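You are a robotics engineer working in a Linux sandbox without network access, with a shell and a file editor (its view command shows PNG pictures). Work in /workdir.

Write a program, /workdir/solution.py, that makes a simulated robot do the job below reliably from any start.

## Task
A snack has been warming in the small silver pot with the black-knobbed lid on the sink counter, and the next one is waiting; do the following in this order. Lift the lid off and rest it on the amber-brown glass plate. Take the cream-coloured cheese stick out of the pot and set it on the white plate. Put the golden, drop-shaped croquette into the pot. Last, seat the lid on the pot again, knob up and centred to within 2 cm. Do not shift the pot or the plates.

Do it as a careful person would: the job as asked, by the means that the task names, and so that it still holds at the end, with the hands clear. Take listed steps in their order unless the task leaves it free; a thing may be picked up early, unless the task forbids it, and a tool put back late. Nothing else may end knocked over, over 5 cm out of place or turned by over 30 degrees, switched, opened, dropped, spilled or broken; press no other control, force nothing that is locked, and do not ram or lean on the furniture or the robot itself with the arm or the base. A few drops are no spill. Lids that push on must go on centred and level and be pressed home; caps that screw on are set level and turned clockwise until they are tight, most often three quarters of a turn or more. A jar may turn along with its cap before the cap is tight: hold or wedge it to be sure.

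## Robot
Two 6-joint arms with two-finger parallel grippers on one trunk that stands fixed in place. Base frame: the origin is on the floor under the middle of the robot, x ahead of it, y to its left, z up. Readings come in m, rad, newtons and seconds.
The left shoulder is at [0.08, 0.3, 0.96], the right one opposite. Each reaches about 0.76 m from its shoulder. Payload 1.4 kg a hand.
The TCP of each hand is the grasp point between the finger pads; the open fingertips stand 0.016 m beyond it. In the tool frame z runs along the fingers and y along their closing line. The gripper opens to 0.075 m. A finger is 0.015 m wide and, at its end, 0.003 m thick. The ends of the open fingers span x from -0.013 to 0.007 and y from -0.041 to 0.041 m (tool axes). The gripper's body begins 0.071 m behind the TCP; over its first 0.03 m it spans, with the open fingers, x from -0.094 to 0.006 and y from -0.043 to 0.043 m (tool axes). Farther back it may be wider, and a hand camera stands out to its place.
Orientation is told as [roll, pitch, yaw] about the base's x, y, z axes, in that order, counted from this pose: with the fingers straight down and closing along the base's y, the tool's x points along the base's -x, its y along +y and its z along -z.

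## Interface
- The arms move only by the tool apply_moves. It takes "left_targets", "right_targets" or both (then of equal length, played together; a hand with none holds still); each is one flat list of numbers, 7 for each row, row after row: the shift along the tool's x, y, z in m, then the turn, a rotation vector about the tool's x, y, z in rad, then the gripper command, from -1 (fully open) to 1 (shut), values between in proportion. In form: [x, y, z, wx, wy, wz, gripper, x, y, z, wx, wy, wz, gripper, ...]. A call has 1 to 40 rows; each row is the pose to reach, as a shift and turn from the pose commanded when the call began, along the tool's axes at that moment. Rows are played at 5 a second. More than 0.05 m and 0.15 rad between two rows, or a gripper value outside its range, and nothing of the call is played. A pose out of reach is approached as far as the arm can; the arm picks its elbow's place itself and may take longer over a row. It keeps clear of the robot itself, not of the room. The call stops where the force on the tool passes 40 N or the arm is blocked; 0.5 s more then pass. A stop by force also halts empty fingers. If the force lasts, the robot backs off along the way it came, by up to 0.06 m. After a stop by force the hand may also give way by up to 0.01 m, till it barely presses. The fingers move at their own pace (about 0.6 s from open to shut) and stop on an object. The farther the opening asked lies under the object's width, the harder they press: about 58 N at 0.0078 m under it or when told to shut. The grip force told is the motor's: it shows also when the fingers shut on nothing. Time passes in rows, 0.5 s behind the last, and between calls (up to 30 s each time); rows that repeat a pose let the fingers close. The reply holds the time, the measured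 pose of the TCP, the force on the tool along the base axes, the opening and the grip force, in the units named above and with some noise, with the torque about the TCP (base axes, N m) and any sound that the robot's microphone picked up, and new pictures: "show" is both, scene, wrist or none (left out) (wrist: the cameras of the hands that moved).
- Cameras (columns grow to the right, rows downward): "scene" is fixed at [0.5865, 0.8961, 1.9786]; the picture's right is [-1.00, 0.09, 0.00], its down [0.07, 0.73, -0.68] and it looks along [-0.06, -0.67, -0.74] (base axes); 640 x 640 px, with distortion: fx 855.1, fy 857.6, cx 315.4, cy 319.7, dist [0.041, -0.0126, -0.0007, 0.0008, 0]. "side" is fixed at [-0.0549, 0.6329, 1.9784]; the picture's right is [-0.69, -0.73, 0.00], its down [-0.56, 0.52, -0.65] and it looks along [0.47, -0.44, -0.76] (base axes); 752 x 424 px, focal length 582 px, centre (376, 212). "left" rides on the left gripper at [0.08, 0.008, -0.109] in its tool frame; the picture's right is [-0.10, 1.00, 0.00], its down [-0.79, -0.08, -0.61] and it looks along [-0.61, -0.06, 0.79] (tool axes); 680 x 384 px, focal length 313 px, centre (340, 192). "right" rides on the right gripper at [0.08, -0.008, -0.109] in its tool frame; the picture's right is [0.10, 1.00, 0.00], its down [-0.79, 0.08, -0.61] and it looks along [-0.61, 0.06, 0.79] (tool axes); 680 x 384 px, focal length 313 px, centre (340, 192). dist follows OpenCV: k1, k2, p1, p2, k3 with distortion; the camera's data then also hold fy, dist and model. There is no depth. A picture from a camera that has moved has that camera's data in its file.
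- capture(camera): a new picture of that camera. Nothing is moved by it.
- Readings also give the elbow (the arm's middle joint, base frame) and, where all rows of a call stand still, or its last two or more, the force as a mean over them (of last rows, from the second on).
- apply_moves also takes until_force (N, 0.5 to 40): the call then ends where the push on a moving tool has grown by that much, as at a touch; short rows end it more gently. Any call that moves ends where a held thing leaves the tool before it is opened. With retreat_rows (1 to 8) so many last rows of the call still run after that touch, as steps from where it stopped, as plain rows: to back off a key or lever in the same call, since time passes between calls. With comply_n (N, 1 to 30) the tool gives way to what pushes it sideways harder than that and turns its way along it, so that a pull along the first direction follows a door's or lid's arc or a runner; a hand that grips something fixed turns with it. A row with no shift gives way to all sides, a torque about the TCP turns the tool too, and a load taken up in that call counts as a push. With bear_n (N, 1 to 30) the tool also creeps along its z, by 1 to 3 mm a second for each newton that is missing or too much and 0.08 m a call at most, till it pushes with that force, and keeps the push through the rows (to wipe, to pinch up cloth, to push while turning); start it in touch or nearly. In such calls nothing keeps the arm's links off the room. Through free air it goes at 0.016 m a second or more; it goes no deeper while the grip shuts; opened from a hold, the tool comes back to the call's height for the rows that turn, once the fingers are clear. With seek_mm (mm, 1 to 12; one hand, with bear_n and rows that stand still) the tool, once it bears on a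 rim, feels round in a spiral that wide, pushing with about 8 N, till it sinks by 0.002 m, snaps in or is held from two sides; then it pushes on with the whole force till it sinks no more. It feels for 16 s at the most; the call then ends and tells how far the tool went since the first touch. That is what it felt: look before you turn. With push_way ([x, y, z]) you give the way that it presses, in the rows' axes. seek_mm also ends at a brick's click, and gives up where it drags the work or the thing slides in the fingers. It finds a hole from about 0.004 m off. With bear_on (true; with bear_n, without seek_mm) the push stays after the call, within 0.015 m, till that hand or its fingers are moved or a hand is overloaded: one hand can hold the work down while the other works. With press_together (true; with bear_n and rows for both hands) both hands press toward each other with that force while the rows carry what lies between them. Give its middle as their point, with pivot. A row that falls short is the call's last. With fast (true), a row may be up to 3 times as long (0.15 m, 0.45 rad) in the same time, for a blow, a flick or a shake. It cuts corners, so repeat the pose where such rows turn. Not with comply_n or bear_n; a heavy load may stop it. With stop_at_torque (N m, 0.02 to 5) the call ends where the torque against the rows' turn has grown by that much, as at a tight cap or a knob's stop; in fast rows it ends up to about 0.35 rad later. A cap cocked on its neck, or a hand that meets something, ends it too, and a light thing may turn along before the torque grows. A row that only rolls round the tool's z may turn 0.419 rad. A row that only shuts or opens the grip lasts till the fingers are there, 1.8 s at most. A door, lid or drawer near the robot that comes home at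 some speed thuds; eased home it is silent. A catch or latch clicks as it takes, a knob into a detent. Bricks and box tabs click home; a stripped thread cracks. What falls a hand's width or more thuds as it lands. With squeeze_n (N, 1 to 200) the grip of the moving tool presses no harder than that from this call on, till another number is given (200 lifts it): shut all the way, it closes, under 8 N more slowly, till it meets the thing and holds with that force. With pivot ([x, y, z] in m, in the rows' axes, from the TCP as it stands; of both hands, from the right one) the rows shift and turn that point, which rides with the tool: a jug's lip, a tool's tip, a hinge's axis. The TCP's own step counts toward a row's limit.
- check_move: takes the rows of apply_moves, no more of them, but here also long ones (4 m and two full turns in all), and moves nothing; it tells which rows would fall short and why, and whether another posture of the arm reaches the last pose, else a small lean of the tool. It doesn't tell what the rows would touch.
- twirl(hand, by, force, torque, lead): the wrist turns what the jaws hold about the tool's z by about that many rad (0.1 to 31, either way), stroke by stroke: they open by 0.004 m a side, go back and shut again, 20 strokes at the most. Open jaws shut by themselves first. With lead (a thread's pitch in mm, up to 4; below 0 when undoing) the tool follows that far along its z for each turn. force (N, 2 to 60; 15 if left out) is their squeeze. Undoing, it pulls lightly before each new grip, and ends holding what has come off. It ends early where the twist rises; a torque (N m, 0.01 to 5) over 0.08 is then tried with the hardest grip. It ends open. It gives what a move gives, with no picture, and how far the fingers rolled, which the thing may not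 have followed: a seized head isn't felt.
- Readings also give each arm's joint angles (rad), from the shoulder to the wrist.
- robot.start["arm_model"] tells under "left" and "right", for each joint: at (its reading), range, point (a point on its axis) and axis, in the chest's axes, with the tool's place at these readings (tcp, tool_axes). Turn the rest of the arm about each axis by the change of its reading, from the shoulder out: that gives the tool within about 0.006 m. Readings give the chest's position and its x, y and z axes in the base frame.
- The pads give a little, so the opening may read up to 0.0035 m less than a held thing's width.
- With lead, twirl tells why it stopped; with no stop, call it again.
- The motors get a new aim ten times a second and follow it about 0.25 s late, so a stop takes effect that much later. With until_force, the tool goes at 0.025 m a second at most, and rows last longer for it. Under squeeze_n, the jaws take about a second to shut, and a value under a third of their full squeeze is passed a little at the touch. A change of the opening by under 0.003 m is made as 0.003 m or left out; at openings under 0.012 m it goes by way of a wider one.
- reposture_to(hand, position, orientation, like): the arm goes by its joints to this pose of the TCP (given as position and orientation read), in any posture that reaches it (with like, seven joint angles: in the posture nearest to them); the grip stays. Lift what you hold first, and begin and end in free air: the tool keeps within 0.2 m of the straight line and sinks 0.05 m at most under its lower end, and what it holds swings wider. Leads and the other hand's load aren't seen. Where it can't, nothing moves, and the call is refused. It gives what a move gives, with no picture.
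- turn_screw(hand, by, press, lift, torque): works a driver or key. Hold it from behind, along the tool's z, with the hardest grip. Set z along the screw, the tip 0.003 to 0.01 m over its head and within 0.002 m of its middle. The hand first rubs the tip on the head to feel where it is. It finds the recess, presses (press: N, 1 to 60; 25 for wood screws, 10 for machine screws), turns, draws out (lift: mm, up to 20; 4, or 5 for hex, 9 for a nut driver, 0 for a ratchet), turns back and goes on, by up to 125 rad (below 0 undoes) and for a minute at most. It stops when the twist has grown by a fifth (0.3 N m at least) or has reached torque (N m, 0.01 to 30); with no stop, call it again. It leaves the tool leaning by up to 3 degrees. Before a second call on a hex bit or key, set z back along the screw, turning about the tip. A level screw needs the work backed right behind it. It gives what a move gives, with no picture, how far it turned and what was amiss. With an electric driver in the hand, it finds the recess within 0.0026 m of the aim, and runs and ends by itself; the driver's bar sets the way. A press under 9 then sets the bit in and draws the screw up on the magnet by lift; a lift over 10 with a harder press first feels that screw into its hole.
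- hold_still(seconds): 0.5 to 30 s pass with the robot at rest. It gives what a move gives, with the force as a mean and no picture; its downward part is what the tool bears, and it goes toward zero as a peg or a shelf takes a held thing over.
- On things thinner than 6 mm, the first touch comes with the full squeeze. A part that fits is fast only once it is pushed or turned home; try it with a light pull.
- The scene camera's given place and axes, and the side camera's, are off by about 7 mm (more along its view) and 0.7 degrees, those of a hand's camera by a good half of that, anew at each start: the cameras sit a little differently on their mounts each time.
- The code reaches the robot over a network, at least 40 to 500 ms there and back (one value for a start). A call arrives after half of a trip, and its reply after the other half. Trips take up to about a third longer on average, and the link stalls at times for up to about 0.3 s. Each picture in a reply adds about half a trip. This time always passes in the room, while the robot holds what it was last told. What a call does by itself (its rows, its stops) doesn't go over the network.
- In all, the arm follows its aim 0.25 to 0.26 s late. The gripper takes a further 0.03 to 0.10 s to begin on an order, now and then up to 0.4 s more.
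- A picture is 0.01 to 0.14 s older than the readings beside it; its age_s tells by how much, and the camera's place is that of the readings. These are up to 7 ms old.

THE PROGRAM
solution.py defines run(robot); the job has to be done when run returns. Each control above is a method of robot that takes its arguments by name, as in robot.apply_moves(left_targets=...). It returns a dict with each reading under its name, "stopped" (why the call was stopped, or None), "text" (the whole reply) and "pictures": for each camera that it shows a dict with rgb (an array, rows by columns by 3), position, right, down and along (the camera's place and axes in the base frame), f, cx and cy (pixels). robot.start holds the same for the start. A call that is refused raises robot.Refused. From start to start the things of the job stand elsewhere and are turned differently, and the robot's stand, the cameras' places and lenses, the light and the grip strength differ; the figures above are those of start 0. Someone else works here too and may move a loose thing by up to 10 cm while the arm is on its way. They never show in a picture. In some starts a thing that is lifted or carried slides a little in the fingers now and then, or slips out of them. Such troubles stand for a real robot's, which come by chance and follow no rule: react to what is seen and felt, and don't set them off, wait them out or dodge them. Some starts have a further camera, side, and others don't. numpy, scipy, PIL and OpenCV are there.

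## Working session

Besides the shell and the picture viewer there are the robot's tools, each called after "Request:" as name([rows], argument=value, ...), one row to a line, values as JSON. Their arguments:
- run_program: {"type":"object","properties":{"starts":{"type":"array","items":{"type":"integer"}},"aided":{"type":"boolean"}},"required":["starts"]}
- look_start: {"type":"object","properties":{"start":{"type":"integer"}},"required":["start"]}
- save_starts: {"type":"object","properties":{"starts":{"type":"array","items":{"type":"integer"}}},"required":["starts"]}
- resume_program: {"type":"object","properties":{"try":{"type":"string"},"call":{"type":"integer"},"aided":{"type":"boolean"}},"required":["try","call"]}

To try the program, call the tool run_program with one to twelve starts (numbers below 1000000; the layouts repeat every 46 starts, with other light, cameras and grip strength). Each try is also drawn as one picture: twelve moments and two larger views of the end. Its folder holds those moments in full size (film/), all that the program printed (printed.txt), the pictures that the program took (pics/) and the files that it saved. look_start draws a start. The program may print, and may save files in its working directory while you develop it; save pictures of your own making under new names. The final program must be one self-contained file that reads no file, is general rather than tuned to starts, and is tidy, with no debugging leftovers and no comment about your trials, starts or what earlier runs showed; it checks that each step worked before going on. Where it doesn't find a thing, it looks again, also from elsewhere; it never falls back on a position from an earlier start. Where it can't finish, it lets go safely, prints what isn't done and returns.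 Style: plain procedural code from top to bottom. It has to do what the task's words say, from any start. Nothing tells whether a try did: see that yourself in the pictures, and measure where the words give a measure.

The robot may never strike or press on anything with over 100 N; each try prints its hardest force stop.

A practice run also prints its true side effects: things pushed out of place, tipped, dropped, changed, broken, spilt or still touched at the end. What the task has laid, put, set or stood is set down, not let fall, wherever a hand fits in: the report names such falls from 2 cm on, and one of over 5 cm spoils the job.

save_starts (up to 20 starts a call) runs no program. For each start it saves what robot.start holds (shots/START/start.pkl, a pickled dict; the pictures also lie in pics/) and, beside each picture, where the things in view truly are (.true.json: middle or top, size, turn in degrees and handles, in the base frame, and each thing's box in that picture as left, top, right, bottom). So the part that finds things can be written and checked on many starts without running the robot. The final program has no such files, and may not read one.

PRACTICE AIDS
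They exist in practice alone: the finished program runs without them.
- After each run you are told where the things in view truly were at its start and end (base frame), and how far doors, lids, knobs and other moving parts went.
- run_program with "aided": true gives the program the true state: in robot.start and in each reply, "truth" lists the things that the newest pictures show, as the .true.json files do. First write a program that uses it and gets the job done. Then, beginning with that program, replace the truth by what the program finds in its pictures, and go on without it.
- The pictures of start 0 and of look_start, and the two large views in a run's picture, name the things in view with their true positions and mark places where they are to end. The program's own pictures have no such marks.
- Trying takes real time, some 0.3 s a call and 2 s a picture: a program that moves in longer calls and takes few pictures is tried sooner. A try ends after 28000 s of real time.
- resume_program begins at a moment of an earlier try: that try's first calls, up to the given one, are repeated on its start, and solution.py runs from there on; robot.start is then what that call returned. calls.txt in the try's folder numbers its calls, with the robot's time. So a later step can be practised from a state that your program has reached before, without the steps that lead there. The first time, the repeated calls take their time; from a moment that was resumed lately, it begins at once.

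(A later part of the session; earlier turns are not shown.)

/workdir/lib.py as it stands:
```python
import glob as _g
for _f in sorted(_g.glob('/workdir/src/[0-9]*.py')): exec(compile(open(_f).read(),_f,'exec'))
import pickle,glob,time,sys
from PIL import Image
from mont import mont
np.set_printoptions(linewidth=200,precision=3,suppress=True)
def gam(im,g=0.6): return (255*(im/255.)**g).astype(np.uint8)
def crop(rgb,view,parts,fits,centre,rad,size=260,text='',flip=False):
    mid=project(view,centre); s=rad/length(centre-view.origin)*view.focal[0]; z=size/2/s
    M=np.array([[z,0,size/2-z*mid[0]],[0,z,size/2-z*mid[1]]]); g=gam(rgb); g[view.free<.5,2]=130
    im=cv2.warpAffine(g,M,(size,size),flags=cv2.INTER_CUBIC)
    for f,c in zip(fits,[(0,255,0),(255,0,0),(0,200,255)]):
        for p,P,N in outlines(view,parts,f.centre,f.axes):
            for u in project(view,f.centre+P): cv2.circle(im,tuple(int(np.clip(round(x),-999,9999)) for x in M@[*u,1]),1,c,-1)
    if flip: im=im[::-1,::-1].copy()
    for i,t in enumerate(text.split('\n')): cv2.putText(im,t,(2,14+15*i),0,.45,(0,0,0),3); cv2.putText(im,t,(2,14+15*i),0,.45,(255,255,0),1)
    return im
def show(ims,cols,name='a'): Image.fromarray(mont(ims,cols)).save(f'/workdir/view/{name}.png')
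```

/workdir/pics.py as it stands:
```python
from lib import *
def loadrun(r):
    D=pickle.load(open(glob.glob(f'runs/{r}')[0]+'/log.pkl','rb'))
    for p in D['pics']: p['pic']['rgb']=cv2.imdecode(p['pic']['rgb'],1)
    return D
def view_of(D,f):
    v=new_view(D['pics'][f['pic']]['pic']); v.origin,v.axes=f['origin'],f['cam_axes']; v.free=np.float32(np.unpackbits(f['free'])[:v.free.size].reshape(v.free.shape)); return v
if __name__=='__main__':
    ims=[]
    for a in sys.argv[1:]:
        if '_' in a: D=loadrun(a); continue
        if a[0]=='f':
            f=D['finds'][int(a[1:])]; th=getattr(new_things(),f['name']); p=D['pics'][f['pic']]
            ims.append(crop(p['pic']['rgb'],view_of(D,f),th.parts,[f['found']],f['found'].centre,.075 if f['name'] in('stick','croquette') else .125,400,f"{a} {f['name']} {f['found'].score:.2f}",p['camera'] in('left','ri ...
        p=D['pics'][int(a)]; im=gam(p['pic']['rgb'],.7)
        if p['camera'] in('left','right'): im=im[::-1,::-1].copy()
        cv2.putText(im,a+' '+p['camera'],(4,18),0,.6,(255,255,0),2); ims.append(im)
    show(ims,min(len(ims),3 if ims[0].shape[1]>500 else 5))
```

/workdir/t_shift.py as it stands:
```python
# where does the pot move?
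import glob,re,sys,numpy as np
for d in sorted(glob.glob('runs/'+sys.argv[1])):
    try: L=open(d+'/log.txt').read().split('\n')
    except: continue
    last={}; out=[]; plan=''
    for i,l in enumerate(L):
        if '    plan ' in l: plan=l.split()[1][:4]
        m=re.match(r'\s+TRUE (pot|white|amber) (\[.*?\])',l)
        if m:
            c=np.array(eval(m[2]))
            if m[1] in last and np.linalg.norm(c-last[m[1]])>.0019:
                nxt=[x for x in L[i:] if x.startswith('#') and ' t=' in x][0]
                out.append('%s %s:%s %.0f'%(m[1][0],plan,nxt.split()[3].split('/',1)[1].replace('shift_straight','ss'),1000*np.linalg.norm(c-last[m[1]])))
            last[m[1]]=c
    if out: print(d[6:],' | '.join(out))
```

Request:
run_program(starts=[196,197,199,200,201,202,203,204,205,206,207,208], aided=true)

```text
start 196: the program ran to its end; ended at 713 s after 298 calls; force stops 0; side effects: none; picture: runs/031_start196/film.png
truly, at the start (base frame, m): small pot lid middle [0.578, -0.067, 1.022], turned -88.0 degrees; side plate middle [0.562, -0.368, 0.932], turned -76.0 degrees; curd cheese stick middle [0.577, -0.044, 0.961], turned -88.0 degrees; side plate middle [0.612, 0.304, 0.934], turned -10.0 degrees; chicken croquette middle [0.491, 0.085, 0.948], turned -171.0 degrees; small pot middle [0.578, -0.064, 0.958], turned 2.0 degrees; steel beaker middle [0.625, -0.237, 0.604], turned -88.0 degrees
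truly, at the end (base frame, m): small pot lid middle [0.607, -0.053, 1.013], turned -80.0 degrees; side plate middle [0.562, -0.368, 0.932], turned -76.0 degrees; curd cheese stick middle [0.606, 0.302, 0.964], turned -90.0 degrees; side plate middle [0.612, 0.304, 0.934], turned -10.0 degrees; chicken croquette middle [0.636, -0.066, 0.94], turned -79.0 degrees; small pot middle [0.609, -0.053, 0.958], turned 13.0 degrees
Setback: stopped in row 10 (right hand): the held thing left the tool; the commanded pose is now the measured one.
Setback: stopped in row 5 (left hand): the held thing left the tool; the commanded pose is now the measured one.
Setback: stopped in row 4 (left hand): the held thing left the tool; the commanded pose is now the measured one.
Setback: stopped in row 5 (left hand): the held thing left the tool; the commanded pose is now the measured one.
Setback: stopped in row 4 (left hand): the held thing left the tool; the commanded pose is now the measured one.
Done.

start 197: the program ran to its end; ended at 221 s after 121 calls; force stops 0; side effects: none; picture: runs/031_start197/film.png
truly, at the start (base frame, m): small pot lid middle [0.573, 0.041, 1.022], turned -89.0 degrees; side plate middle [0.561, -0.244, 0.932], turned 108.0 degrees; curd cheese stick middle [0.573, 0.064, 0.961], turned -89.0 degrees; side plate middle [0.673, 0.248, 0.934], turned -175.0 degrees; chicken croquette middle [0.483, 0.28, 0.948], turned -149.0 degrees; small pot middle [0.573, 0.044, 0.958], turned 1.0 degrees
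truly, at the end (base frame, m): small pot lid middle [0.573, 0.044, 1.013], turned -85.0 degrees; side plate middle [0.561, -0.244, 0.932], turned 108.0 degrees; curd cheese stick middle [0.651, 0.25, 0.964], turned -95.0 degrees; side plate middle [0.673, 0.248, 0.934], turned -175.0 degrees; chicken croquette middle [0.605, 0.028, 0.952], turned -173.0 degrees; small pot middle [0.575, 0.044, 0.958], turned 2.0 degrees
Done.

start 199: the program ran to its end; ended at 229 s after 122 calls; force stops 0; side effects: none; picture: runs/031_start199/film.png
truly, at the start (base frame, m): small pot lid middle [0.602, -0.094, 1.022], turned -88.0 degrees; side plate middle [0.583, -0.278, 0.932], turned -92.0 degrees; curd cheese stick middle [0.601, -0.071, 0.961], turned -88.0 degrees; side plate middle [0.748, 0.2, 0.934], turned 162.0 degrees; chicken croquette middle [0.523, 0.031, 0.948], turned 154.0 degrees; small pot middle [0.602, -0.091, 0.958], turned 2.0 degrees; steel beaker middle [0.648, -0.264, 0.604], turned -88.0 degrees; enamel pot middle [0.648, -0.269, 0.56], turned -83.0 degrees; drinking glass middle [0.819, -0.29, 0.97], turned -88.0 degrees; glass tray middle [0.841, -0.347, 0.93], turned -88.0 degrees; drinking glass middle [0.824, -0.406, 0.97], turned -88.0 degrees
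truly, at the end (base frame, m): small pot lid middle [0.601, -0.093, 1.013], turned -80.0 degrees; side plate middle [0.583, -0.278, 0.932], turned -92.0 degrees; curd cheese stick middle [0.731, 0.217, 0.964], turned -98.0 degrees; side plate middle [0.748, 0.2, 0.934], turned 162.0 degrees; chicken croquette middle [0.631, -0.08, 0.952], turned 148.0 degrees; small pot middle [0.602, -0.092, 0.958], turned 3.0 degrees
Done.

start 200: the program ran to its end; ended at 198 s after 117 calls; force stops 0; side effects: none; picture: runs/031_start200/film.png
truly, at the start (base frame, m): small pot lid middle [0.49, 0.362, 1.022], turned -52.0 degrees; side plate middle [0.61, 0.176, 0.932], turned 143.0 degrees; curd cheese stick middle [0.476, 0.381, 0.961], turned -52.0 degrees; side plate middle [0.47, 0.656, 0.934], turned -34.0 degrees; chicken croquette middle [0.209, 0.583, 0.948], turned -16.0 degrees; small pot middle [0.488, 0.365, 0.958], turned 38.0 degrees; flat lid middle [0.547, 0.468, 0.652], turned -52.0 degrees; steel beaker middle [0.628, 0.252, 0.604], turned -52.0 degrees
truly, at the end (base frame, m): small pot lid middle [0.488, 0.364, 1.013], turned -44.0 degrees; side plate middle [0.61, 0.176, 0.932], turned 143.0 degrees; curd cheese stick middle [0.455, 0.643, 0.964], turned -50.0 degrees; side plate middle [0.47, 0.656, 0.934], turned -34.0 degrees; chicken croquette middle [0.491, 0.363, 0.952], turned -67.0 degrees; small pot middle [0.49, 0.364, 0.958], turned 40.0 degrees
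Done.

start 201: the program ran to its end; ended at 264 s after 130 calls; force stops 0; side effects: none; picture: runs/031_start201/film.png
truly, at the start (base frame, m): small pot lid middle [0.575, -0.12, 1.022], turned -96.0 degrees; side plate middle [0.524, -0.364, 0.932], turned 86.0 degrees; curd cheese stick middle [0.577, -0.097, 0.961], turned -96.0 degrees; side plate middle [0.703, 0.125, 0.934], turned 129.0 degrees; chicken croquette middle [0.518, 0.014, 0.948], turned -98.0 degrees; small pot middle [0.575, -0.117, 0.958], turned -6.0 degrees; steel beaker middle [0.598, -0.295, 0.604], turned -96.0 degrees; enamel pot middle [0.597, -0.3, 0.56], turned -91.0 degrees
truly, at the end (base frame, m): small pot lid middle [0.573, -0.118, 1.013], turned -89.0 degrees; side plate middle [0.524, -0.364, 0.932], turned 86.0 degrees; curd cheese stick middle [0.696, 0.122, 0.964], turned -105.0 degrees; side plate middle [0.703, 0.125, 0.934], turned 129.0 degrees; chicken croquette middle [0.585, -0.114, 0.952], turned -81.0 degrees; small pot middle [0.575, -0.117, 0.958], turned -6.0 degrees
Done.

start 202: the program ran to its end; ended at 219 s after 132 calls; force stops 0; side effects: none; picture: runs/031_start202/film.png
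truly, at the start (base frame, m): small pot lid middle [0.49, -0.042, 1.022], turned -94.0 degrees; side plate middle [0.447, -0.298, 0.932], turned 86.0 degrees; curd cheese stick middle [0.491, -0.018, 0.961], turned -94.0 degrees; side plate middle [0.636, 0.255, 0.934], turned 150.0 degrees; chicken croquette middle [0.41, 0.077, 0.948], turned -20.0 degrees; small pot middle [0.49, -0.039, 0.958], turned -4.0 degrees; drinking glass middle [0.677, -0.376, 0.97], turned -94.0 degrees
truly, at the end (base frame, m): small pot lid middle [0.489, -0.039, 1.013], turned -86.0 degrees; side plate middle [0.447, -0.298, 0.932], turned 86.0 degrees; curd cheese stick middle [0.632, 0.255, 0.964], turned -95.0 degrees; side plate middle [0.636, 0.255, 0.934], turned 150.0 degrees; chicken croquette middle [0.503, -0.03, 0.952], turned -36.0 degrees; small pot middle [0.49, -0.039, 0.958], turned -4.0 degrees; drinking glass middle [0.677, -0.376, 0.97], turned -94.0 degrees; drinking glass middle [0.685, -0.26, 0.97], turned -94.0 degrees
Done.

start 203: the program ran to its end; ended at 217 s after 128 calls; force stops 0; side effects: none; picture: runs/031_start203/film.png
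truly, at the start (base frame, m): small pot lid middle [0.581, -0.082, 1.022], turned -97.0 degrees; side plate middle [0.503, -0.292, 0.932], turned 83.0 degrees; curd cheese stick middle [0.584, -0.058, 0.961], turned -97.0 degrees; side plate middle [0.745, 0.215, 0.934], turned -148.0 degrees; chicken croquette middle [0.532, 0.172, 0.948], turned 54.0 degrees; small pot middle [0.582, -0.078, 0.958], turned -7.0 degrees; steel beaker middle [0.601, -0.257, 0.604], turned -97.0 degrees; enamel pot middle [0.601, -0.262, 0.56], turned -92.0 degrees
truly, at the end (base frame, m): small pot lid middle [0.581, -0.08, 1.013], turned -89.0 degrees; side plate middle [0.503, -0.292, 0.932], turned 83.0 degrees; curd cheese stick middle [0.721, 0.219, 0.964], turned -98.0 degrees; side plate middle [0.745, 0.215, 0.934], turned -148.0 degrees; chicken croquette middle [0.593, -0.074, 0.952], turned 33.0 degrees; small pot middle [0.583, -0.079, 0.958], turned -7.0 degrees
Done.

start 204: the program ran to its end; ended at 209 s after 125 calls; force stops 0; side effects: none; picture: runs/031_start204/film.png
truly, at the start (base frame, m): small pot lid middle [0.598, 0.01, 1.022], turned -90.0 degrees; side plate middle [0.59, -0.27, 0.932], turned -84.0 degrees; curd cheese stick middle [0.597, 0.033, 0.961], turned -90.0 degrees; side plate middle [0.615, 0.36, 0.934], turned 106.0 degrees; chicken croquette middle [0.502, 0.155, 0.948], turned -14.0 degrees; small pot middle [0.598, 0.013, 0.958], turned 0.0 degrees; steel beaker middle [0.638, -0.162, 0.604], turned -90.0 degrees; drinking glass middle [0.808, -0.31, 0.97], turned -90.0 degrees; enamel pot middle [0.638, -0.167, 0.56], turned -85.0 degrees; drinking glass middle [0.808, -0.194, 0.97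], turned -90.0 degrees; glass tray middle [0.828, -0.252, 0.93], turned -90.0 degrees
truly, at the end (base frame, m): small pot lid middle [0.595, 0.01, 1.013], turned -99.0 degrees; side plate middle [0.59, -0.27, 0.932], turned -84.0 degrees; curd cheese stick middle [0.609, 0.359, 0.964], turned -84.0 degrees; side plate middle [0.615, 0.36, 0.934], turned 106.0 degrees; chicken croquette middle [0.623, 0.028, 0.952], turned -30.0 degrees; small pot middle [0.596, 0.011, 0.958], turned 1.0 degrees
Done.

start 205: the program ran to its end; ended at 221 s after 119 calls; force stops 0; side effects: none; picture: runs/031_start205/film.png
truly, at the start (base frame, m): small pot lid middle [0.557, -0.084, 1.022], turned -93.0 degrees; side plate middle [0.501, -0.323, 0.932], turned -100.0 degrees; curd cheese stick middle [0.558, -0.061, 0.961], turned -93.0 degrees; side plate middle [0.642, 0.175, 0.934], turned 19.0 degrees; chicken croquette middle [0.486, 0.062, 0.948], turned 172.0 degrees; small pot middle [0.557, -0.081, 0.958], turned -3.0 degrees; steel beaker middle [0.587, -0.258, 0.604], turned -93.0 degrees; enamel pot middle [0.587, -0.263, 0.56], turned -88.0 degrees
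truly, at the end (base frame, m): small pot lid middle [0.557, -0.083, 1.013], turned -87.0 degrees; side plate middle [0.501, -0.323, 0.932], turned -100.0 degrees; curd cheese stick middle [0.635, 0.176, 0.964], turned -102.0 degrees; side plate middle [0.642, 0.175, 0.934], turned 19.0 degrees; chicken croquette middle [0.573, -0.075, 0.952], turned 166.0 degrees; small pot middle [0.559, -0.082, 0.958], turned -2.0 degrees
Done.

start 206: the program ran to its end; ended at 237 s after 119 calls; force stops 0; side effects: none; picture: runs/031_start206/film.png
truly, at the start (base frame, m): small pot lid middle [0.611, 0.001, 1.022], turned -84.0 degrees; side plate middle [0.624, -0.202, 0.932], turned -169.0 degrees; curd cheese stick middle [0.608, 0.024, 0.961], turned -84.0 degrees; side plate middle [0.653, 0.313, 0.934], turned -150.0 degrees; chicken croquette middle [0.49, 0.267, 0.948], turned -41.0 degrees; small pot middle [0.611, 0.004, 0.958], turned 6.0 degrees; steel beaker middle [0.669, -0.166, 0.604], turned -84.0 degrees; enamel pot middle [0.669, -0.171, 0.56], turned -79.0 degrees
truly, at the end (base frame, m): small pot lid middle [0.609, 0.001, 1.013], turned -72.0 degrees; side plate middle [0.624, -0.202, 0.932], turned -169.0 degrees; curd cheese stick middle [0.649, 0.306, 0.964], turned -88.0 degrees; side plate middle [0.653, 0.313, 0.934], turned -150.0 degrees; chicken croquette middle [0.639, -0.01, 0.952], turned -64.0 degrees; small pot middle [0.61, 0.002, 0.958], turned 6.0 degrees
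Done.

start 207: the program ran to its end; ended at 268 s after 123 calls; force stops 0; side effects: none; picture: runs/031_start207/film.png
truly, at the start (base frame, m): small pot lid middle [0.614, 0.067, 1.022], turned -91.0 degrees; side plate middle [0.591, -0.223, 0.932], turned -176.0 degrees; curd cheese stick middle [0.614, 0.091, 0.961], turned -91.0 degrees; side plate middle [0.762, 0.35, 0.934], turned 22.0 degrees; chicken croquette middle [0.543, 0.361, 0.948], turned -77.0 degrees; small pot middle [0.614, 0.071, 0.958], turned -1.0 degrees; drinking glass middle [0.817, -0.257, 0.97], turned -91.0 degrees; steel beaker middle [0.65, -0.105, 0.604], turned -91.0 degrees; flat lid middle [0.725, 0.113, 0.652], turned -91.0 degrees
truly, at the end (base frame, m): small pot lid middle [0.614, 0.073, 1.013], turned -87.0 degrees; side plate middle [0.591, -0.223, 0.932], turned -176.0 degrees; curd cheese stick middle [0.738, 0.342, 0.964], turned -86.0 degrees; side plate middle [0.762, 0.35, 0.934], turned 22.0 degrees; chicken croquette middle [0.646, 0.061, 0.952], turned -116.0 degrees; small pot middle [0.616, 0.074, 0.958], turned -4.0 degrees
Done.

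start 208: the program ran to its end; ended at 205 s after 120 calls; force stops 0; side effects: none; picture: runs/031_start208/film.png
truly, at the start (base frame, m): small pot lid middle [0.494, -0.026, 1.022], turned -88.0 degrees; side plate middle [0.481, -0.343, 0.932], turned -87.0 degrees; curd cheese stick middle [0.493, -0.003, 0.961], turned -88.0 degrees; side plate middle [0.651, 0.22, 0.934], turned -166.0 degrees; chicken croquette middle [0.405, 0.224, 0.948], turned -169.0 degrees; small pot middle [0.494, -0.023, 0.958], turned 2.0 degrees; steel beaker middle [0.538, -0.197, 0.604], turned -88.0 degrees; enamel pot middle [0.538, -0.202, 0.56], turned -83.0 degrees; drinking glass middle [0.709, -0.224, 0.97], turned -88.0 degrees; drinking glass middle [0.712, -0.34, 0.97], turned -88.0 degrees; glass tray middle [0.73, -0.282, 0.93], turned -88.0 degrees
truly, at the end (base frame, m): small pot lid middle [0.495, -0.023, 1.013], turned -81.0 degrees; side plate middle [0.481, -0.343, 0.932], turned -87.0 degrees; curd cheese stick middle [0.629, 0.223, 0.964], turned -100.0 degrees; side plate middle [0.651, 0.22, 0.934], turned -166.0 degrees; chicken croquette middle [0.511, -0.034, 0.952], turned 168.0 degrees; small pot middle [0.496, -0.024, 0.958], turned 3.0 degrees
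Done.
```

```bash
cd /workdir; R=$(ls runs | tail -1 | cut -c1-3); python summ.py "$R*"; python t_shift.py "$R*"
```

```text
031_start196  lid  2 t0|stick  6 t 0|croq 30 t119 z0.940|shift 33  0  0 set 5 again 0 ['END cpu 177 t 712.5'] ['croquette 55mm @approach/inspect/travel', 'pot 13mm @move_thing/pick/shift_straight', 'croquette 15mm @move_thing/pick/settle']
031_start197  lid  2 t0|stick 22 t 0|croq 34 t  0 z0.952|shift  2  0  0 set 0 again 0 ['END cpu 32 t 221.4'] 
031_start199  lid  1 t0|stick 24 t 0|croq 31 t  0 z0.952|shift  1  0  0 set 0 again 0 ['END cpu 34 t 229.1'] ['stick 17mm @deliver/place/travel']
031_start200  lid  2 t0|stick 20 t 0|croq  1 t  0 z0.952|shift  2  0  0 set 0 again 0 ['END cpu 31 t 198.1'] ['stick 17mm @deliver/place/travel']
031_start201  lid  2 t0|stick  8 t 0|croq 10 t  0 z0.952|shift  0  0  0 set 0 again 0 ['END cpu 33 t 264.1'] ['croquette 30mm @approach/inspect/travel']
031_start202  lid  1 t0|stick  4 t 0|croq 16 t  0 z0.952|shift  0  0  0 set 0 again 0 ['END cpu 32 t 219.0'] ['stick 20mm @deliver/place/travel']
031_start203  lid  2 t0|stick 24 t 0|croq 11 t  0 z0.952|shift  1  0  0 set 0 again 0 ['END cpu 33 t 217.4'] 
031_start204  lid  1 t0|stick  6 t 0|croq 32 t  0 z0.952|shift  3  0  0 set 0 again 0 ['END cpu 34 t 209.3'] 
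031_start205  lid  2 t0|stick  7 t 0|croq 16 t  0 z0.952|shift  2  0  0 set 0 again 0 ['END cpu 29 t 220.4'] 
031_start206  lid  1 t0|stick  8 t 0|croq 31 t  0 z0.952|shift  2  0  0 set 0 again 0 ['END cpu 36 t 236.8'] 
031_start207  lid  2 t0|stick 25 t 0|croq 33 t  0 z0.952|shift  4  0  0 set 0 again 0 ['END cpu 43 t 268.3'] 
031_start208  lid  1 t0|stick 22 t 0|croq 18 t  0 z0.952|shift  2  0  0 set 0 again 0 ['END cpu 31 t 204.7'] 
31_start196 p croq:pick/ss 10 | p croq:pick/settle 13 | p croq:pick/set_opening 5 | p croq:lift_clear/ss 2 | p croq:lift_clear/ss 2 | p croq:still_holds/set_opening 7 | p croq:lift_clear/ss 2 | p croq:let_go/set_opening 3
31_start197 p lid:place/rub_home 2
31_start200 p lid:place/rub_home 2
31_start205 p lid:place/rub_home 2
31_start206 p lid:place/rub_home 2
31_start207 p lid:place/rub_home 4
31_start208 p lid:place/rub_home 2
```

```bash
cd /workdir; n=$(grep -n "plan croquette" runs/031_start196/log.txt | head -1 | cut -d: -f1); sed -n "$n,\$p" runs/031_start196/log.txt | grep -v -E "fingers|take_picture|twist" | cut -c1-190 | sed 's/lead.*gap/gap/' | head -120
```

```text
    plan croquette -> pot right cost 1.6 pitch 40 grip 0.001 handles 4 3.6s
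#63 t=137 l take_turn/park/travel 11 at [0.2625 0.3009 1.1021] pitch 32 miss [2.6 0.9 2.1] gap 0.0746 0.1
#64 t=140 r move_thing/inspect/travel 10 at [ 0.3972 -0.1313  1.1322] pitch 29 miss [-0.7 -1.4  0.8] gap 0.0749 0.0
    find46 pic24 right pot 0.79/- [ 0.5726 -0.0509  0.923 ] axis [-0.   -0.01  1.  ] r0.05 err [-5.4 12.8  2.5] 0.2s
#66 t=143 r move_thing/inspect/travel 7 at [ 0.49   -0.0845  1.0504] pitch 29 miss [-1.7 -2.6  2.2] gap 0.0749 0.1
    find48 pic25 right pot 0.71/- [ 0.5721 -0.0513  0.9219] axis [-0.01 -0.01  1.  ] r0.05 err [-6.2 12.3  1.4] 0.2s
    find49 pic26 scene pot 0.65/- [ 0.5674 -0.0582  0.9272] axis [-0.01  0.    1.  ] r0.05 err [-10.8   5.9   6.7] 0.2s
    find51 pic27 left pot 0.60/- [ 0.5797 -0.0469  0.916 ] axis [ 0.02 -0.01  1.  ] r0.05 err [ 2.7 16.5 -4.5] 0.2s
    find52 pic28 side pot 0.77/- [ 0.5735 -0.0756  0.9101] axis [0.   0.02 1.  ] r0.05 err [ -4.4 -11.  -10.4] 0.2s
#71 t=149 r approach/inspect/travel 6 at [0.4091 0.0102 1.0417] pitch 28 miss [ 1.8 -0.2 -4.9] gap 0.0749 0.0
    find54 pic29 right croquette 0.80/- [0.4828 0.096  0.9418] axis [0. 0. 1.] r0.05 err [-8.2 11.   3.8] 0.2s
    plan croquette -> pot right cost 1.6 pitch 40 grip 0.001 handles 4 1.1s
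      TRUE croquette [0.501, 0.031, 0.948] tilt 0 yaw -167.0 
#73 t=154 r pick/approach/travel 5 at [0.4567 0.0695 0.9875] pitch 40 miss [ 0.6 -1.4  6.2] gap 0.0578 0.0
    find55 pic30 right croquette 0.73/- [0.4927 0.0431 0.9411] axis [ 0.01 -0.01  1.  ] r0.03 err [-8.1 12.   3.1] 0.3s
#75 t=156 r approach/inspect/travel 5 at [0.4098 0.0364 1.0485] pitch 29 miss [ 0.6 -1.2  1.7] gap 0.0749 0.0
    find57 pic31 right croquette 0.79/- [0.4935 0.0433 0.94  ] axis [ 0.01 -0.    1.  ] r0.05 err [-7.4 12.3  2. ] 0.2s
#77 t=159 r approach/inspect/travel 3 at [ 0.415  -0.0083  1.0423] pitch 28 miss [-0.4  0.5 -4.5] gap 0.0749 0.0
    find59 pic32 right croquette 0.83/- [0.4959 0.0419 0.9401] axis [0. 0. 1.] r0.05 err [-5.1 10.9  2.1] 0.2s
    plan croquette -> pot right cost 3.3 pitch 40 grip 0.001 handles 4 2.6s
#79 t=166 r pick/approach/travel 11 at [0.4595 0.0367 0.9862] pitch 40 miss [-0.  -0.   4.9] gap 0.0578 0.0
    find60 pic33 right croquette 0.81/- [0.4975 0.0461 0.9422] axis [ 0.01 -0.02  1.  ] r0.03 err [-3.4 14.9  4.2] 0.2s
#81 t=169 r move_thing/pick/shift_straight 7 at [0.4904 0.0445 0.9523] pitch 40 miss [-2.6 -1.   3.1] gap 0.0578 0.1
#82 t=171 r move_thing/pick/settle 3 at [0.4929 0.0455 0.9477] pitch 40 miss [ 0.  -0.   0.5] gap 0.0578 0.0
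      TRUE croquette [0.501, 0.033, 0.948] tilt 0 yaw -166.0 
#83 t=175 r move_thing/pick/set_opening 10 at [0.4925 0.0458 0.9477] pitch 40 miss [-0.4  0.4  0.5] gap 0.0431 0.9
      TRUE croquette [0.499, 0.032, 0.975] tilt 0 yaw -166.0 
#84 t=176 r pick/lift_clear/shift_straight 5 at [0.4908 0.0451 0.9752] pitch 40 miss [-1.7 -0.7  1.5] gap 0.0431 0.9
      TRUE croquette [0.554, 0.055, 0.94] tilt 97 yaw -17.0 
   !! stopped in row 10 (right hand): the held thing left the tool; the commanded pose is now the measured one ['heard: thud', 'stopped in row 10 (right hand): the held thing left the tool; 
#85 t=180 r deliver/place/travel 18 at [0.5148 0.0269 1.0635] pitch 46 miss [0. 0. 0.] gap 0.0314 0.0
      TRUE croquette [0.56, 0.051, 0.94] tilt 97 yaw -26.0 
#86 t=182 r deliver/still_holds/set_opening 6 at [0.513  0.0276 1.0667] pitch 46 miss [-1.8  0.7  3.2] gap 0.0 0.1
SAY Setback: stopped in row 10 (right hand): the held thing left the tool; the commanded pose is now the measured one.
#87 t=184 r recover/still_holds/set_opening 6 at [0.513  0.0276 1.0667] pitch 46 miss [-1.8  0.7  3.2] gap 0.0 0.1
#88 t=186 r recover/let_go/set_opening 5 at [0.5129 0.0276 1.0672] pitch 46 miss [-1.9  0.7  3.7] gap 0.0746 0.2
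#89 t=189 r let_go/withdraw/shift_straight 11 at [0.4751 0.0187 1.1326] pitch 49 miss [-1.1  0.6  2.6] gap 0.0746 0.0
#90 t=192 r croquette_in_pot/inspect/travel 8 at [ 0.3925 -0.128   1.134 ] pitch 29 miss [1.7 2.9 1.5] gap 0.0746 0.1
    find62 pic34 right pot 0.77/- [ 0.5724 -0.0547  0.9223] axis [ 0. -0.  1.] r0.05 err [-5.5  9.3  1.8] 0.2s
#92 t=195 r croquette_in_pot/inspect/travel 7 at [ 0.4869 -0.0838  1.053 ] pitch 29 miss [-4.6  1.3  4.8] gap 0.0746 0.0
    find64 pic35 right pot 0.71/- [ 0.5726 -0.0547  0.921 ] axis [-0.01 -0.    1.  ] r0.05 err [-5.6  9.2  0.5] 0.2s
    gold share 0.000
    find65 pic36 scene pot 0.66/- [ 0.5672 -0.0575  0.9276] axis [-0.01 -0.    1.  ] r0.05 err [-11.    6.4   7.1] 0.2s
    find67 pic37 left pot 0.57/- [ 0.5809 -0.046   0.9163] axis [ 0.02 -0.02  1.  ] r0.05 err [ 3.8 17.5 -4.2] 0.2s
    find68 pic38 side pot 0.75/- [ 0.5733 -0.0759  0.9105] axis [0.   0.02 1.  ] r0.05 err [ -4.6 -11.3 -10. ] 0.2s
    gold share 0.000
    gold share 0.000
    gold share 0.000
#100 t=203 r check_outcome/inspect/travel 5 at [ 0.4381 -0.0198  1.0728] pitch 29 miss [ 0.2 -0.4  4. ] gap 0.0746 0.0
    find71 pic42 right croquette 0.28/- [0.526  0.042  0.9626] axis [-0.07 -0.07  1.  ] r0.05 err [-34.8  -9.7  32.5] 0.3s
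    find72 pic42 right croquette 0.46/- [0.5461 0.0542 0.9438] axis [-0.04 -0.01  1.  ] r0.14 err [-14.3   3.1  13.8] 0.9s
    find73 pic42 right croquette 0.78/- [0.5446 0.0542 0.9438] axis [ 0.45  0.74 -0.5 ] r0.14 err [-10.9  10.6  -1.2] 0.9s
    plan croquette -> pot NONE ((7, 14),) 2.2s
    plan croquette -> pot left cost 6.3 pitch 24 grip 0.001 handles 4 3.4s
#102 t=215 r take_turn/park/travel 14 at [ 0.2625 -0.3003  1.1044] pitch 32 miss [ 2.5 -0.3  4.4] gap 0.0746 0.1
#103 t=219 l move_thing/inspect/travel 12 at [0.4043 0.0591 1.1281] pitch 33 miss [4.3 3.1 5.4] gap 0.0746 0.1
    find75 pic43 left pot 0.78/- [ 0.5808 -0.0491  0.9202] axis [ 0.01 -0.    1.  ] r0.05 err [ 3.4 14.9 -0.3] 0.2s
#105 t=222 l move_thing/inspect/travel 6 at [0.483  0.0118 1.0539] pitch 39 miss [ 2.2  2.2 10. ] gap 0.0746 0.0
    find77 pic44 left pot 0.73/- [ 0.5836 -0.0486  0.9209] axis [ 0.01 -0.    1.  ] r0.05 err [ 5.8 15.3  0.4] 0.2s
    find78 pic45 scene pot 0.57/- [ 0.5723 -0.0599  0.9218] axis [-0.03 -0.01  1.  ] r0.05 err [-6.6  3.6  1.3] 0.2s
    find80 pic46 right pot 0.59/- [ 0.5801 -0.0515  0.9143] axis [0.03 0.01 1.  ] r0.05 err [ 3.1 12.9 -6.2] 0.2s
    find81 pic47 side pot 0.80/- [ 0.5752 -0.0732  0.9072] axis [0.   0.01 1.  ] r0.05 err [ -2.6  -8.7 -13.3] 0.2s
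#110 t=228 l approach/inspect/travel 5 at [0.467  0.0888 1.0525] pitch 29 miss [ 7.2 -0.4 -0.6] gap 0.0746 0.0
    find83 pic48 left croquette 0.50/- [0.5576 0.0607 0.9453] axis [ 0.58  0.74 -0.33] r0.05 err [ 3.4 17.1  2. ] 0.4s
    find84 pic48 left croquette 0.33/- [0.5597 0.0599 0.9441] axis [-0.03 -0.01  1.  ] r0.14 err [-0.6  8.8 14.1] 1.0s
    find85 pic48 left croquette 0.53/- [0.5575 0.0607 0.9454] axis [ 0.57  0.76 -0.3 ] r0.14 err [ 3.2 17.3  2.4] 0.9s
    plan croquette -> pot left cost 6.0 pitch 20 grip 0.001 handles 4 7.0s
#112 t=244 l pick/approach/travel 24 at [0.5474 0.0764 1.004 ] pitch 21 miss [3.8 2.3 6.3] gap 0.0586 0.0
    find86 pic49 left croquette 0.73/- [0.5641 0.0379 0.9489] axis [ 0.58  0.74 -0.34] r0.03 err [ 9.9 -5.7  5.5] 0.2s
#114 t=250 l approach/inspect/travel 24 at [0.4763 0.0937 1.0535] pitch 29 miss [ 4.2 -0.2 -1.2] gap 0.0746 0.0
    find88 pic50 left croquette 0.74/- [0.556  0.0612 0.9449] axis [ 0.62  0.76 -0.18] r0.05 err [ 2.2 17.8  3.1] 0.2s
    plan croquette -> pot left cost 5.3 pitch 24 grip 0.001 handles 4 10.0s
#116 t=267 l pick/approach/travel 21 at [0.5373 0.0665 1.0044] pitch 25 miss [3.8 2.3 8.8] gap 0.0596 0.0
    find89 pic51 left croquette 0.62/- [0.5399 0.0505 0.94  ] axis [ 0.54  0.82 -0.19] r0.03 err [-14.7   7.7  -1.9] 0.2s
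      TRUE croquette [0.561, 0.05, 0.94] tilt 97 yaw -27.0 
#118 t=270 l move_thing/pick/shift_straight 8 at [0.5571 0.0632 0.9635] pitch 25 miss [ 3.4  1.8 11.6] gap 0.0596 0.2
#119 t=272 l move_thing/pick/settle 3 at [0.5568 0.0628 0.9516] pitch 25 miss [3.1 1.4 1.5] gap 0.0596 0.1
#120 t=273 l move_thing/pick/settle 3 at [0.5556 0.0629 0.9539] pitch 25 miss [1.9 1.5 3.9] gap 0.0596 0.0
#121 t=275 l move_thing/pick/settle 3 at [0.5551 0.0624 0.9539] pitch 25 miss [1.4 1.  3.9] gap 0.0596 0.2
      TRUE croquette [0.566, 0.042, 0.94] tilt 97 yaw -36.0 
#122 t=280 l move_thing/pick/set_opening 10 at [0.5571 0.0617 0.9527] pitch 25 miss [3.4 0.3 2.7] gap 0.0298 4.7
      TRUE croquette [0.57, 0.039, 0.94] tilt 97 yaw -35.0 
   !! stopped in row 5 (left hand): the held thing left the tool; the commanded pose is now the measured one ['stopped in row 5 (left hand): the held thing left the tool; the commanded pose 
#123 t=281 l pick/lift_clear/shift_straight 6 at [0.5584 0.0631 0.963 ] pitch 26 miss [0. 0. 0.] gap 0.0167 0.1
SAY Setback: stopped in row 5 (left hand): the held thing left the tool; the commanded pose is now the measured one.
      TRUE croquette [0.57, 0.036, 0.94] tilt 97 yaw -38.0 
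#124 t=283 l recover/still_holds/set_opening 6 at [0.559  0.0633 0.9626] pitch 26 miss [ 0.6  0.2 -0.4] gap 0.0 40.6
      TRUE croquette [0.569, 0.035, 0.94] tilt 97 yaw -38.0 
#125 t=285 l recover/let_go/set_opening 5 at [0.5587 0.0634 0.9616] pitch 25 miss [ 0.3  0.3 -1.5] gap 0.01 0.0
#126 t=288 l let_go/withdraw/shift_straight 11 at [0.5381 0.0677 1.0323] pitch 26 miss [ 1.2  1.9 -0.6] gap 0.01 0.1
#127 t=295 l croquette_in_pot/inspect/travel 23 at [0.4134 0.0592 1.1168] pitch 31 miss [ 3.8 -0.3 -5.7] gap 0.0746 0.0
    find91 pic52 left pot 0.73/- [ 0.5821 -0.048   0.9206] axis [ 0.01 -0.    1.  ] r0.05 err [ 4.5 15.9  0.1] 0.2s
#129 t=298 l croquette_in_pot/inspect/travel 6 at [0.4803 0.0115 1.0473] pitch 38 miss [-1.6  1.2  3.6] gap 0.0746 0.0
    find93 pic53 left pot 0.68/- [ 0.5836 -0.0485  0.9208] axis [ 0.01 -0.    1.  ] r0.05 err [ 5.9 15.4  0.3] 0.2s
    gold share 0.000
    find94 pic54 scene pot 0.48/- [ 0.5723 -0.0603  0.9218] axis [-0.02 -0.01  1.  ] r0.05 err [-6.5  3.3  1.3] 0.4s
    find96 pic55 right pot 0.60/- [ 0.5781 -0.0532  0.9151] axis [0.03 0.01 1.  ] r0.05 err [ 1.1 11.3 -5.5] 0.2s
    find97 pic56 side pot 0.80/- [ 0.5749 -0.0735  0.9075] axis [0.   0.01 1.  ] r0.05 err [ -2.9  -9.  -13. ] 0.2s
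    gold share 0.000
    gold share 0.000
#136 t=305 l check_outcome/inspect/travel 5 at [0.4764 0.0931 1.0625] pitch 29 miss [ 1.3 -0.8 -3. ] gap 0.0746 0.0
    find100 pic59 left croquette 0.52/- [0.5597 0.0485 0.9493] axis [ 0.63  0.75 -0.19] r0.05 err [-3.  21.   7.5] 0.4s
    find101 pic59 left croquette 0.33/- [0.569  0.0467 0.9427] axis [-0.   -0.02  1.  ] r0.14 err [-0.  11.5 12.7] 1.0s
    find102 pic59 left croquette 0.44/- [0.5675 0.048  0.9436] axis [ 0.74  0.47 -0.49] r0.14 err [ 5.9 17.7 -1.3] 1.1s
    plan croquette -> pot NONE ((7, 14),) 3.0s
    plan croquette -> pot left cost 6.1 pitch 36 grip 0.001 handles 4 8.0s
#138 t=322 l move_thing/inspect/travel 5 at [0.4129 0.0593 1.1173] pitch 31 miss [ 3.6  0.2 -5.2] gap 0.0746 0.0
    find104 pic60 left pot 0.71/- [ 0.5822 -0.0475  0.9205] axis [ 0.01 -0.    1.  ] r0.05 err [ 4.6 16.4 -0. ] 0.2s
#140 t=325 l move_thing/inspect/travel 6 at [0.4803 0.0124 1.0491] pitch 38 miss [-1.7  1.6  5.3] gap 0.0746 0.0
    find106 pic61 left pot 0.71/- [ 0.5837 -0.0478  0.9203] axis [ 0.01 -0.    1.  ] r0.05 err [ 6.  16.1 -0.2] 0.2s
    find107 pic62 scene pot 0.48/- [ 0.5724 -0.06    0.9217] axis [-0.02 -0.01  1.  ] r0.05 err [-6.5  3.5  1.2] 0.4s
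    find109 pic63 right pot 0.62/- [ 0.5783 -0.0529  0.915 ] axis [0.03 0.01 1.  ] r0.05 err [ 1.3 11.6 -5.5] 0.2s
    find110 pic64 side pot 0.79/- [ 0.5749 -0.0735  0.9075] axis [0.   0.01 1.  ] r0.05 err [ -2.9  -9.  -13. ] 0.2s
#145 t=331 l approach/inspect/travel 4 at [0.4746 0.0826 1.0602] pitch 29 miss [-0.2 -0.7  1.6] gap 0.0746 0.0
    find112 pic65 left croquette 0.67/- [0.5664 0.0465 0.9431] axis [ 0.64  0.74 -0.18] r0.05 err [ 3.8 18.9  1.2] 0.2s
    plan croquette -> pot left cost 14.1 pitch 28 grip 0.004 handles 4 2.4s
#147 t=340 l pick/approach/travel 22 at [0.5487 0.0669 0.9891] pitch 27 miss [-1.  -0.3 -2.8] gap 0.0596 0.0
    find113 pic66 left croquette 0.68/- [0.5514 0.0362 0.9388] axis [ 0.61  0.78 -0.17] r0.03 err [-11.5   9.   -2.9] 0.2s
#149 t=346 l approach/inspect/travel 22 at [0.4825 0.082  1.0463] pitch 28 miss [ 1.2  0.9 -6. ] gap 0.0746 0.0
    find115 pic67 left croquette 0.76/- [0.5684 0.0425 0.9406] axis [ 0.65  0.75 -0.15] r0.05 err [ 5.9 15.  -0.9] 0.2s
```

```bash
cd /workdir && n=$(grep -n "find115 " runs/031_start196/log.txt | head -1 | cut -d: -f1); sed -n "$n,\$p" runs/031_start196/log.txt | grep -v -E "fingers|take_picture|twist|gold| pot 0\.|inspect/travel" | cut -c1-170 | sed 's/lead.*gap/gap/' | head -95; python pics.py 031_start196 42 48 49 51 59 66
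```

```text
    find115 pic67 left croquette 0.76/- [0.5684 0.0425 0.9406] axis [ 0.65  0.75 -0.15] r0.05 err [ 5.9 15.  -0.9] 0.2s
    plan croquette -> pot left cost 15.6 pitch 32 grip 0.001 handles 4 4.3s
#151 t=357 l pick/approach/travel 18 at [0.5414 0.0347 0.9931] pitch 33 miss [ 1.5 -0.1  5.2] gap 0.0677 0.1
    find116 pic68 left croquette 0.61/- [0.5529 0.0379 0.935 ] axis [ 0.65  0.75 -0.13] r0.03 err [-9.6 10.4 -6.3] 0.2s
      TRUE croquette [0.574, 0.035, 0.939] tilt 99 yaw -32.0 
      TRUE pot [0.587, -0.059, 0.958] tilt 0 yaw 2.0 
#153 t=360 l move_thing/pick/shift_straight 8 at [0.5652 0.0316 0.9751] pitch 34 miss [ -0.4 -10.1  28.1] gap 0.065 0.8
      TRUE croquette [0.582, 0.038, 0.936] tilt 119 yaw -21.0 
      TRUE pot [0.6, -0.056, 0.958] tilt 0 yaw 7.0 
#154 t=362 l move_thing/pick/settle 3 at [0.5708 0.0347 0.9691] pitch 35 miss [ 5.3 -7.  23.6] gap 0.065 1.2
      TRUE croquette [0.585, 0.039, 0.936] tilt 119 yaw -21.0 
#155 t=363 l move_thing/pick/settle 3 at [0.5711 0.0339 0.9687] pitch 35 miss [ 5.6 -7.8 23.3] gap 0.065 0.4
      TRUE croquette [0.586, 0.04, 0.936] tilt 119 yaw -22.0 
#156 t=365 l move_thing/pick/settle 3 at [0.5711 0.0336 0.9683] pitch 36 miss [ 5.6 -8.1 23. ] gap 0.065 1.2
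      TRUE croquette [0.6, 0.046, 0.936] tilt 119 yaw -26.0 
      TRUE pot [0.603, -0.052, 0.958] tilt 0 yaw 10.0 
#157 t=372 l move_thing/pick/set_opening 10 at [0.5747 0.0306 0.9719] pitch 36 miss [  9.2 -11.   26.7] gap 0.0454 1.0
      TRUE croquette [0.598, 0.047, 0.936] tilt 119 yaw -29.0 
      TRUE pot [0.603, -0.05, 0.958] tilt 1 yaw 13.0 
#158 t=375 l pick/lift_clear/shift_straight 6 at [0.575  0.0256 0.9809] pitch 37 miss [ -2.  -12.8   5.3] gap 0.019 2.8
      TRUE croquette [0.598, 0.046, 0.936] tilt 119 yaw -30.0 
      TRUE pot [0.604, -0.052, 0.958] tilt 0 yaw 14.0 
   !! stopped in row 4 (left hand): the held thing left the tool; the commanded pose is now the measured one ['stopped in row 4 (left hand): the held thing left the tool;
#159 t=377 l pick/lift_clear/shift_straight 4 at [0.5755 0.0283 1.001 ] pitch 39 miss [0. 0. 0.] gap 0.0072 1.4
SAY Setback: stopped in row 4 (left hand): the held thing left the tool; the commanded pose is now the measured one.
      TRUE pot [0.61, -0.056, 0.958] tilt 0 yaw 14.0 
#160 t=379 l recover/still_holds/set_opening 6 at [0.5755 0.0288 1.0064] pitch 39 miss [0.  0.5 5.4] gap 0.0 0.8
#161 t=381 l recover/let_go/set_opening 5 at [0.5759 0.029  1.0026] pitch 39 miss [0.4 0.7 1.6] gap 0.01 0.3
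#162 t=384 l let_go/withdraw/shift_straight 11 at [0.5667 0.0309 1.077 ] pitch 46 miss [-0.7  2.3 -0.1] gap 0.01 0.1
    find127 pic76 left croquette 0.21/- [0.58   0.0641 0.9541] axis [ 0.64  0.74 -0.18] r0.05 err [-11.6  25.5  16.3] 0.4s
    find128 pic76 left croquette 0.36/- [0.6019 0.0569 0.9394] axis [0.02 0.02 1.  ] r0.14 err [ 4.1 11.1 13.4] 1.1s
    find129 pic76 left croquette 0.74/- [0.5976 0.0565 0.9436] axis [ 0.04  0.87 -0.48] r0.14 err [ 0.  19.2  2.8] 1.0s
    plan croquette -> pot NONE ((7, 14),) 2.0s
    plan croquette -> pot left cost 6.9 pitch 44 grip 0.001 handles 4 8.2s
    find139 pic82 left croquette 0.75/- [0.601  0.0546 0.9418] axis [ 0.09  0.87 -0.49] r0.05 err [ 3.9 17.3  0.9] 0.2s
    plan croquette -> pot left cost 8.7 pitch 44 grip 0.001 handles 4 5.6s
#183 t=435 l pick/approach/travel 17 at [0.5832 0.0928 0.9821] pitch 43 miss [-2.4  0.8  1.2] gap 0.0598 0.2
    find140 pic83 left croquette 0.53/- [0.6098 0.0435 0.9479] axis [ 0.07  0.86 -0.5 ] r0.03 err [12.5  6.1  6.9] 0.3s
#185 t=439 l move_thing/pick/shift_straight 9 at [0.606  0.0516 0.9543] pitch 44 miss [-2.3  2.7  1.1] gap 0.0598 0.1
#186 t=440 l move_thing/pick/settle 3 at [0.6094 0.0498 0.9507] pitch 44 miss [ 1.1  0.9 -0.4] gap 0.0596 0.1
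      TRUE croquette [0.599, 0.047, 0.936] tilt 119 yaw -31.0 
#187 t=444 l move_thing/pick/set_opening 10 at [0.6078 0.0497 0.9486] pitch 44 miss [-0.6  0.8 -2.4] gap 0.0421 2.6
      TRUE croquette [0.598, 0.047, 0.937] tilt 120 yaw -33.0 
#188 t=446 l pick/lift_clear/shift_straight 4 at [0.6085 0.0537 0.9493] pitch 45 miss [ -3.4 -11.4  -3.3] gap 0.0421 2.5
      TRUE croquette [0.598, 0.056, 0.953] tilt 128 yaw -39.0 
#189 t=448 l pick/lift_clear/shift_straight 4 at [0.6075 0.0643 0.9665] pitch 46 miss [-4.5 -0.8 -7.9] gap 0.0419 1.9
      TRUE croquette [0.604, 0.041, 0.939] tilt 101 yaw -24.0 
   !! stopped in row 5 (left hand): the held thing left the tool; the commanded pose is now the measured one ['stopped in row 5 (left hand): the held thing left the tool;
#190 t=452 l deliver/place/travel 19 at [0.6101 0.0651 1.0062] pitch 49 miss [0. 0. 0.] gap 0.012 0.1
#191 t=454 l deliver/still_holds/set_opening 6 at [0.6097 0.0651 1.008 ] pitch 49 miss [-0.4  0.   1.8] gap 0.0 0.1
SAY Setback: stopped in row 5 (left hand): the held thing left the tool; the commanded pose is now the measured one.
#192 t=456 l recover/still_holds/set_opening 6 at [0.6097 0.0651 1.008 ] pitch 49 miss [-0.4  0.   1.8] gap 0.0 0.0
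#193 t=459 l recover/let_go/set_opening 5 at [0.6098 0.0645 1.007 ] pitch 49 miss [-0.3 -0.6  0.8] gap 0.01 0.0
#194 t=462 l let_go/withdraw/shift_straight 11 at [0.5986 0.0836 1.0825] pitch 54 miss [-0.9 -0.   4.2] gap 0.01 0.0
    find151 pic91 left croquette 0.44/- [0.5946 0.0546 0.9526] axis [ 0.28  0.85 -0.45] r0.05 err [-6.6 22.1  9. ] 0.4s
    find152 pic91 left croquette 0.34/- [0.6092 0.0491 0.9401] axis [ 0.02 -0.02  1.  ] r0.14 err [ 5.3  7.9 11.1] 1.2s
    find153 pic91 left croquette 0.72/- [0.6052 0.0507 0.9429] axis [ 0.42  0.79 -0.45] r0.14 err [ 5.4 17.6 -0.7] 1.1s
    plan croquette -> pot NONE ((7, 14),) 0.3s
    plan croquette -> pot left cost 10.6 pitch 28 grip 0.001 handles 4 7.7s
    find163 pic97 left croquette 0.71/- [0.6052 0.051  0.9431] axis [ 0.38  0.83 -0.4 ] r0.05 err [ 5.  18.4  0.1] 0.2s
    plan croquette -> pot left cost 11.2 pitch 28 grip 0.001 handles 4 7.7s
#215 t=515 l pick/approach/travel 26 at [0.5804 0.0612 0.9879] pitch 27 miss [-0.9 -0.8 -4.5] gap 0.06 0.1
    find164 pic98 left croquette 0.41/- [0.5895 0.0357 0.938 ] axis [ 0.38  0.83 -0.41] r0.03 err [-10.6   2.9  -5.1] 0.3s
    find166 pic99 left croquette 0.75/- [0.6039 0.0487 0.9432] axis [ 0.35  0.83 -0.43] r0.05 err [ 3.5 16.  -0.1] 0.2s
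    plan croquette -> pot left cost 14.2 pitch 48 grip 0.001 handles 4 8.5s
#219 t=536 l pick/approach/travel 19 at [0.5914 0.09   0.9857] pitch 48 miss [-0.8 -0.1  6.1] gap 0.063 0.2
    find167 pic100 left croquette 0.59/- [0.6164 0.0342 0.9514] axis [ 0.25  0.89 -0.38] r0.03 err [14.9  2.1  8.6] 0.2s
#221 t=540 l move_thing/pick/shift_straight 8 at [0.601  0.0577 0.9542] pitch 48 miss [-2.3  3.1  6.1] gap 0.063 0.0
#222 t=541 l move_thing/pick/settle 3 at [0.6043 0.0554 0.9546] pitch 49 miss [1.1 0.9 8.4] gap 0.063 0.1
#223 t=543 l move_thing/pick/settle 3 at [0.6045 0.0554 0.9548] pitch 49 miss [1.3 0.9 8.5] gap 0.063 0.6
      TRUE croquette [0.596, 0.04, 0.94] tilt 96 yaw -13.0 
#224 t=547 l move_thing/pick/set_opening 10 at [0.6055 0.0549 0.9513] pitch 48 miss [2.3 0.4 5. ] gap 0.0337 3.6
      TRUE croquette [0.612, 0.039, 0.936] tilt 119 yaw -90.0 
      TRUE pot [0.609, -0.058, 0.958] tilt 0 yaw 14.0 
   !! stopped in row 4 (left hand): the held thing left the tool; the commanded pose is now the measured one ['stopped in row 4 (left hand): the held thing left the tool;
#225 t=550 l pick/lift_clear/shift_straight 4 at [0.6178 0.0678 0.9592] pitch 49 miss [0. 0. 0.] gap 0.0002 0.2
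SAY Setback: stopped in row 4 (left hand): the held thing left the tool; the commanded pose is now the measured one.
#226 t=552 l recover/still_holds/set_opening 6 at [0.6178 0.0678 0.9593] pitch 49 miss [0.  0.  0.1] gap 0.0002 0.1
#227 t=555 l recover/let_go/set_opening 5 at [0.6179 0.068  0.9594] pitch 49 miss [0.1 0.2 0.2] gap 0.0103 0.2
#228 t=558 l let_go/withdraw/shift_straight 11 at [0.6046 0.1052 1.0113] pitch 50 miss [ 0.1 -0.7 -9. ] gap 0.0103 0.1
    find178 pic108 left croquette 0.69/- [0.6095 0.0496 0.9446] axis [ 0.29  0.82 -0.49] r0.05 err [ 0.4 18.8  3.7] 0.2s
    plan croquette -> pot NONE ((7, 14),) 0.4s
    plan croquette -> pot left cost 9.0 pitch 36 grip 0.001 handles 4 6.2s
    find188 pic114 left croquette 0.68/- [0.6151 0.0479 0.9414] axis [ 0.26  0.82 -0.51] r0.05 err [ 5.8 17.1  0.3] 0.2s
    plan croquette -> pot left cost 14.5 pitch 56 grip 0.001 handles 8 7.1s
#249 t=605 l pick/approach/travel 17 at [0.6009 0.0924 0.9757] pitch 56 miss [-0.5 -1.2  4.2] gap 0.0659 0.2
    find189 pic115 left croquette 0.60/- [0.6228 0.04   0.9501] axis [ 0.19  0.85 -0.49] r0.03 err [12.7  9.5  9.2] 0.2s
#251 t=608 l move_thing/pick/shift_straight 8 at [0.6217 0.0477 0.9605] pitch 57 miss [0.2 1.6 6.2] gap 0.0659 0.1
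#252 t=610 l move_thing/pick/settle 3 at [0.6215 0.0465 0.9538] pitch 56 miss [-0.1  0.3  1.7] gap 0.0659 0.1
      TRUE croquette [0.616, 0.039, 0.936] tilt 119 yaw -106.0 
#253 t=614 l move_thing/pick/set_opening 10 at [0.6215 0.0465 0.9539] pitch 57 miss [-0.1  0.3  1.8] gap 0.0407 5.2
      TRUE croquette [0.63, 0.052, 0.942] tilt 119 yaw -102.0 
      TRUE pot [0.61, -0.058, 0.958] tilt 0 yaw 14.0 
#254 t=616 l pick/lift_clear/shift_straight 5 at [0.636  0.0627 0.96  ] pitch 58 miss [-2.5 -0.8  2.1] gap 0.0407 5.6
      TRUE croquette [0.629, 0.049, 0.962] tilt 116 yaw -104.0 
```

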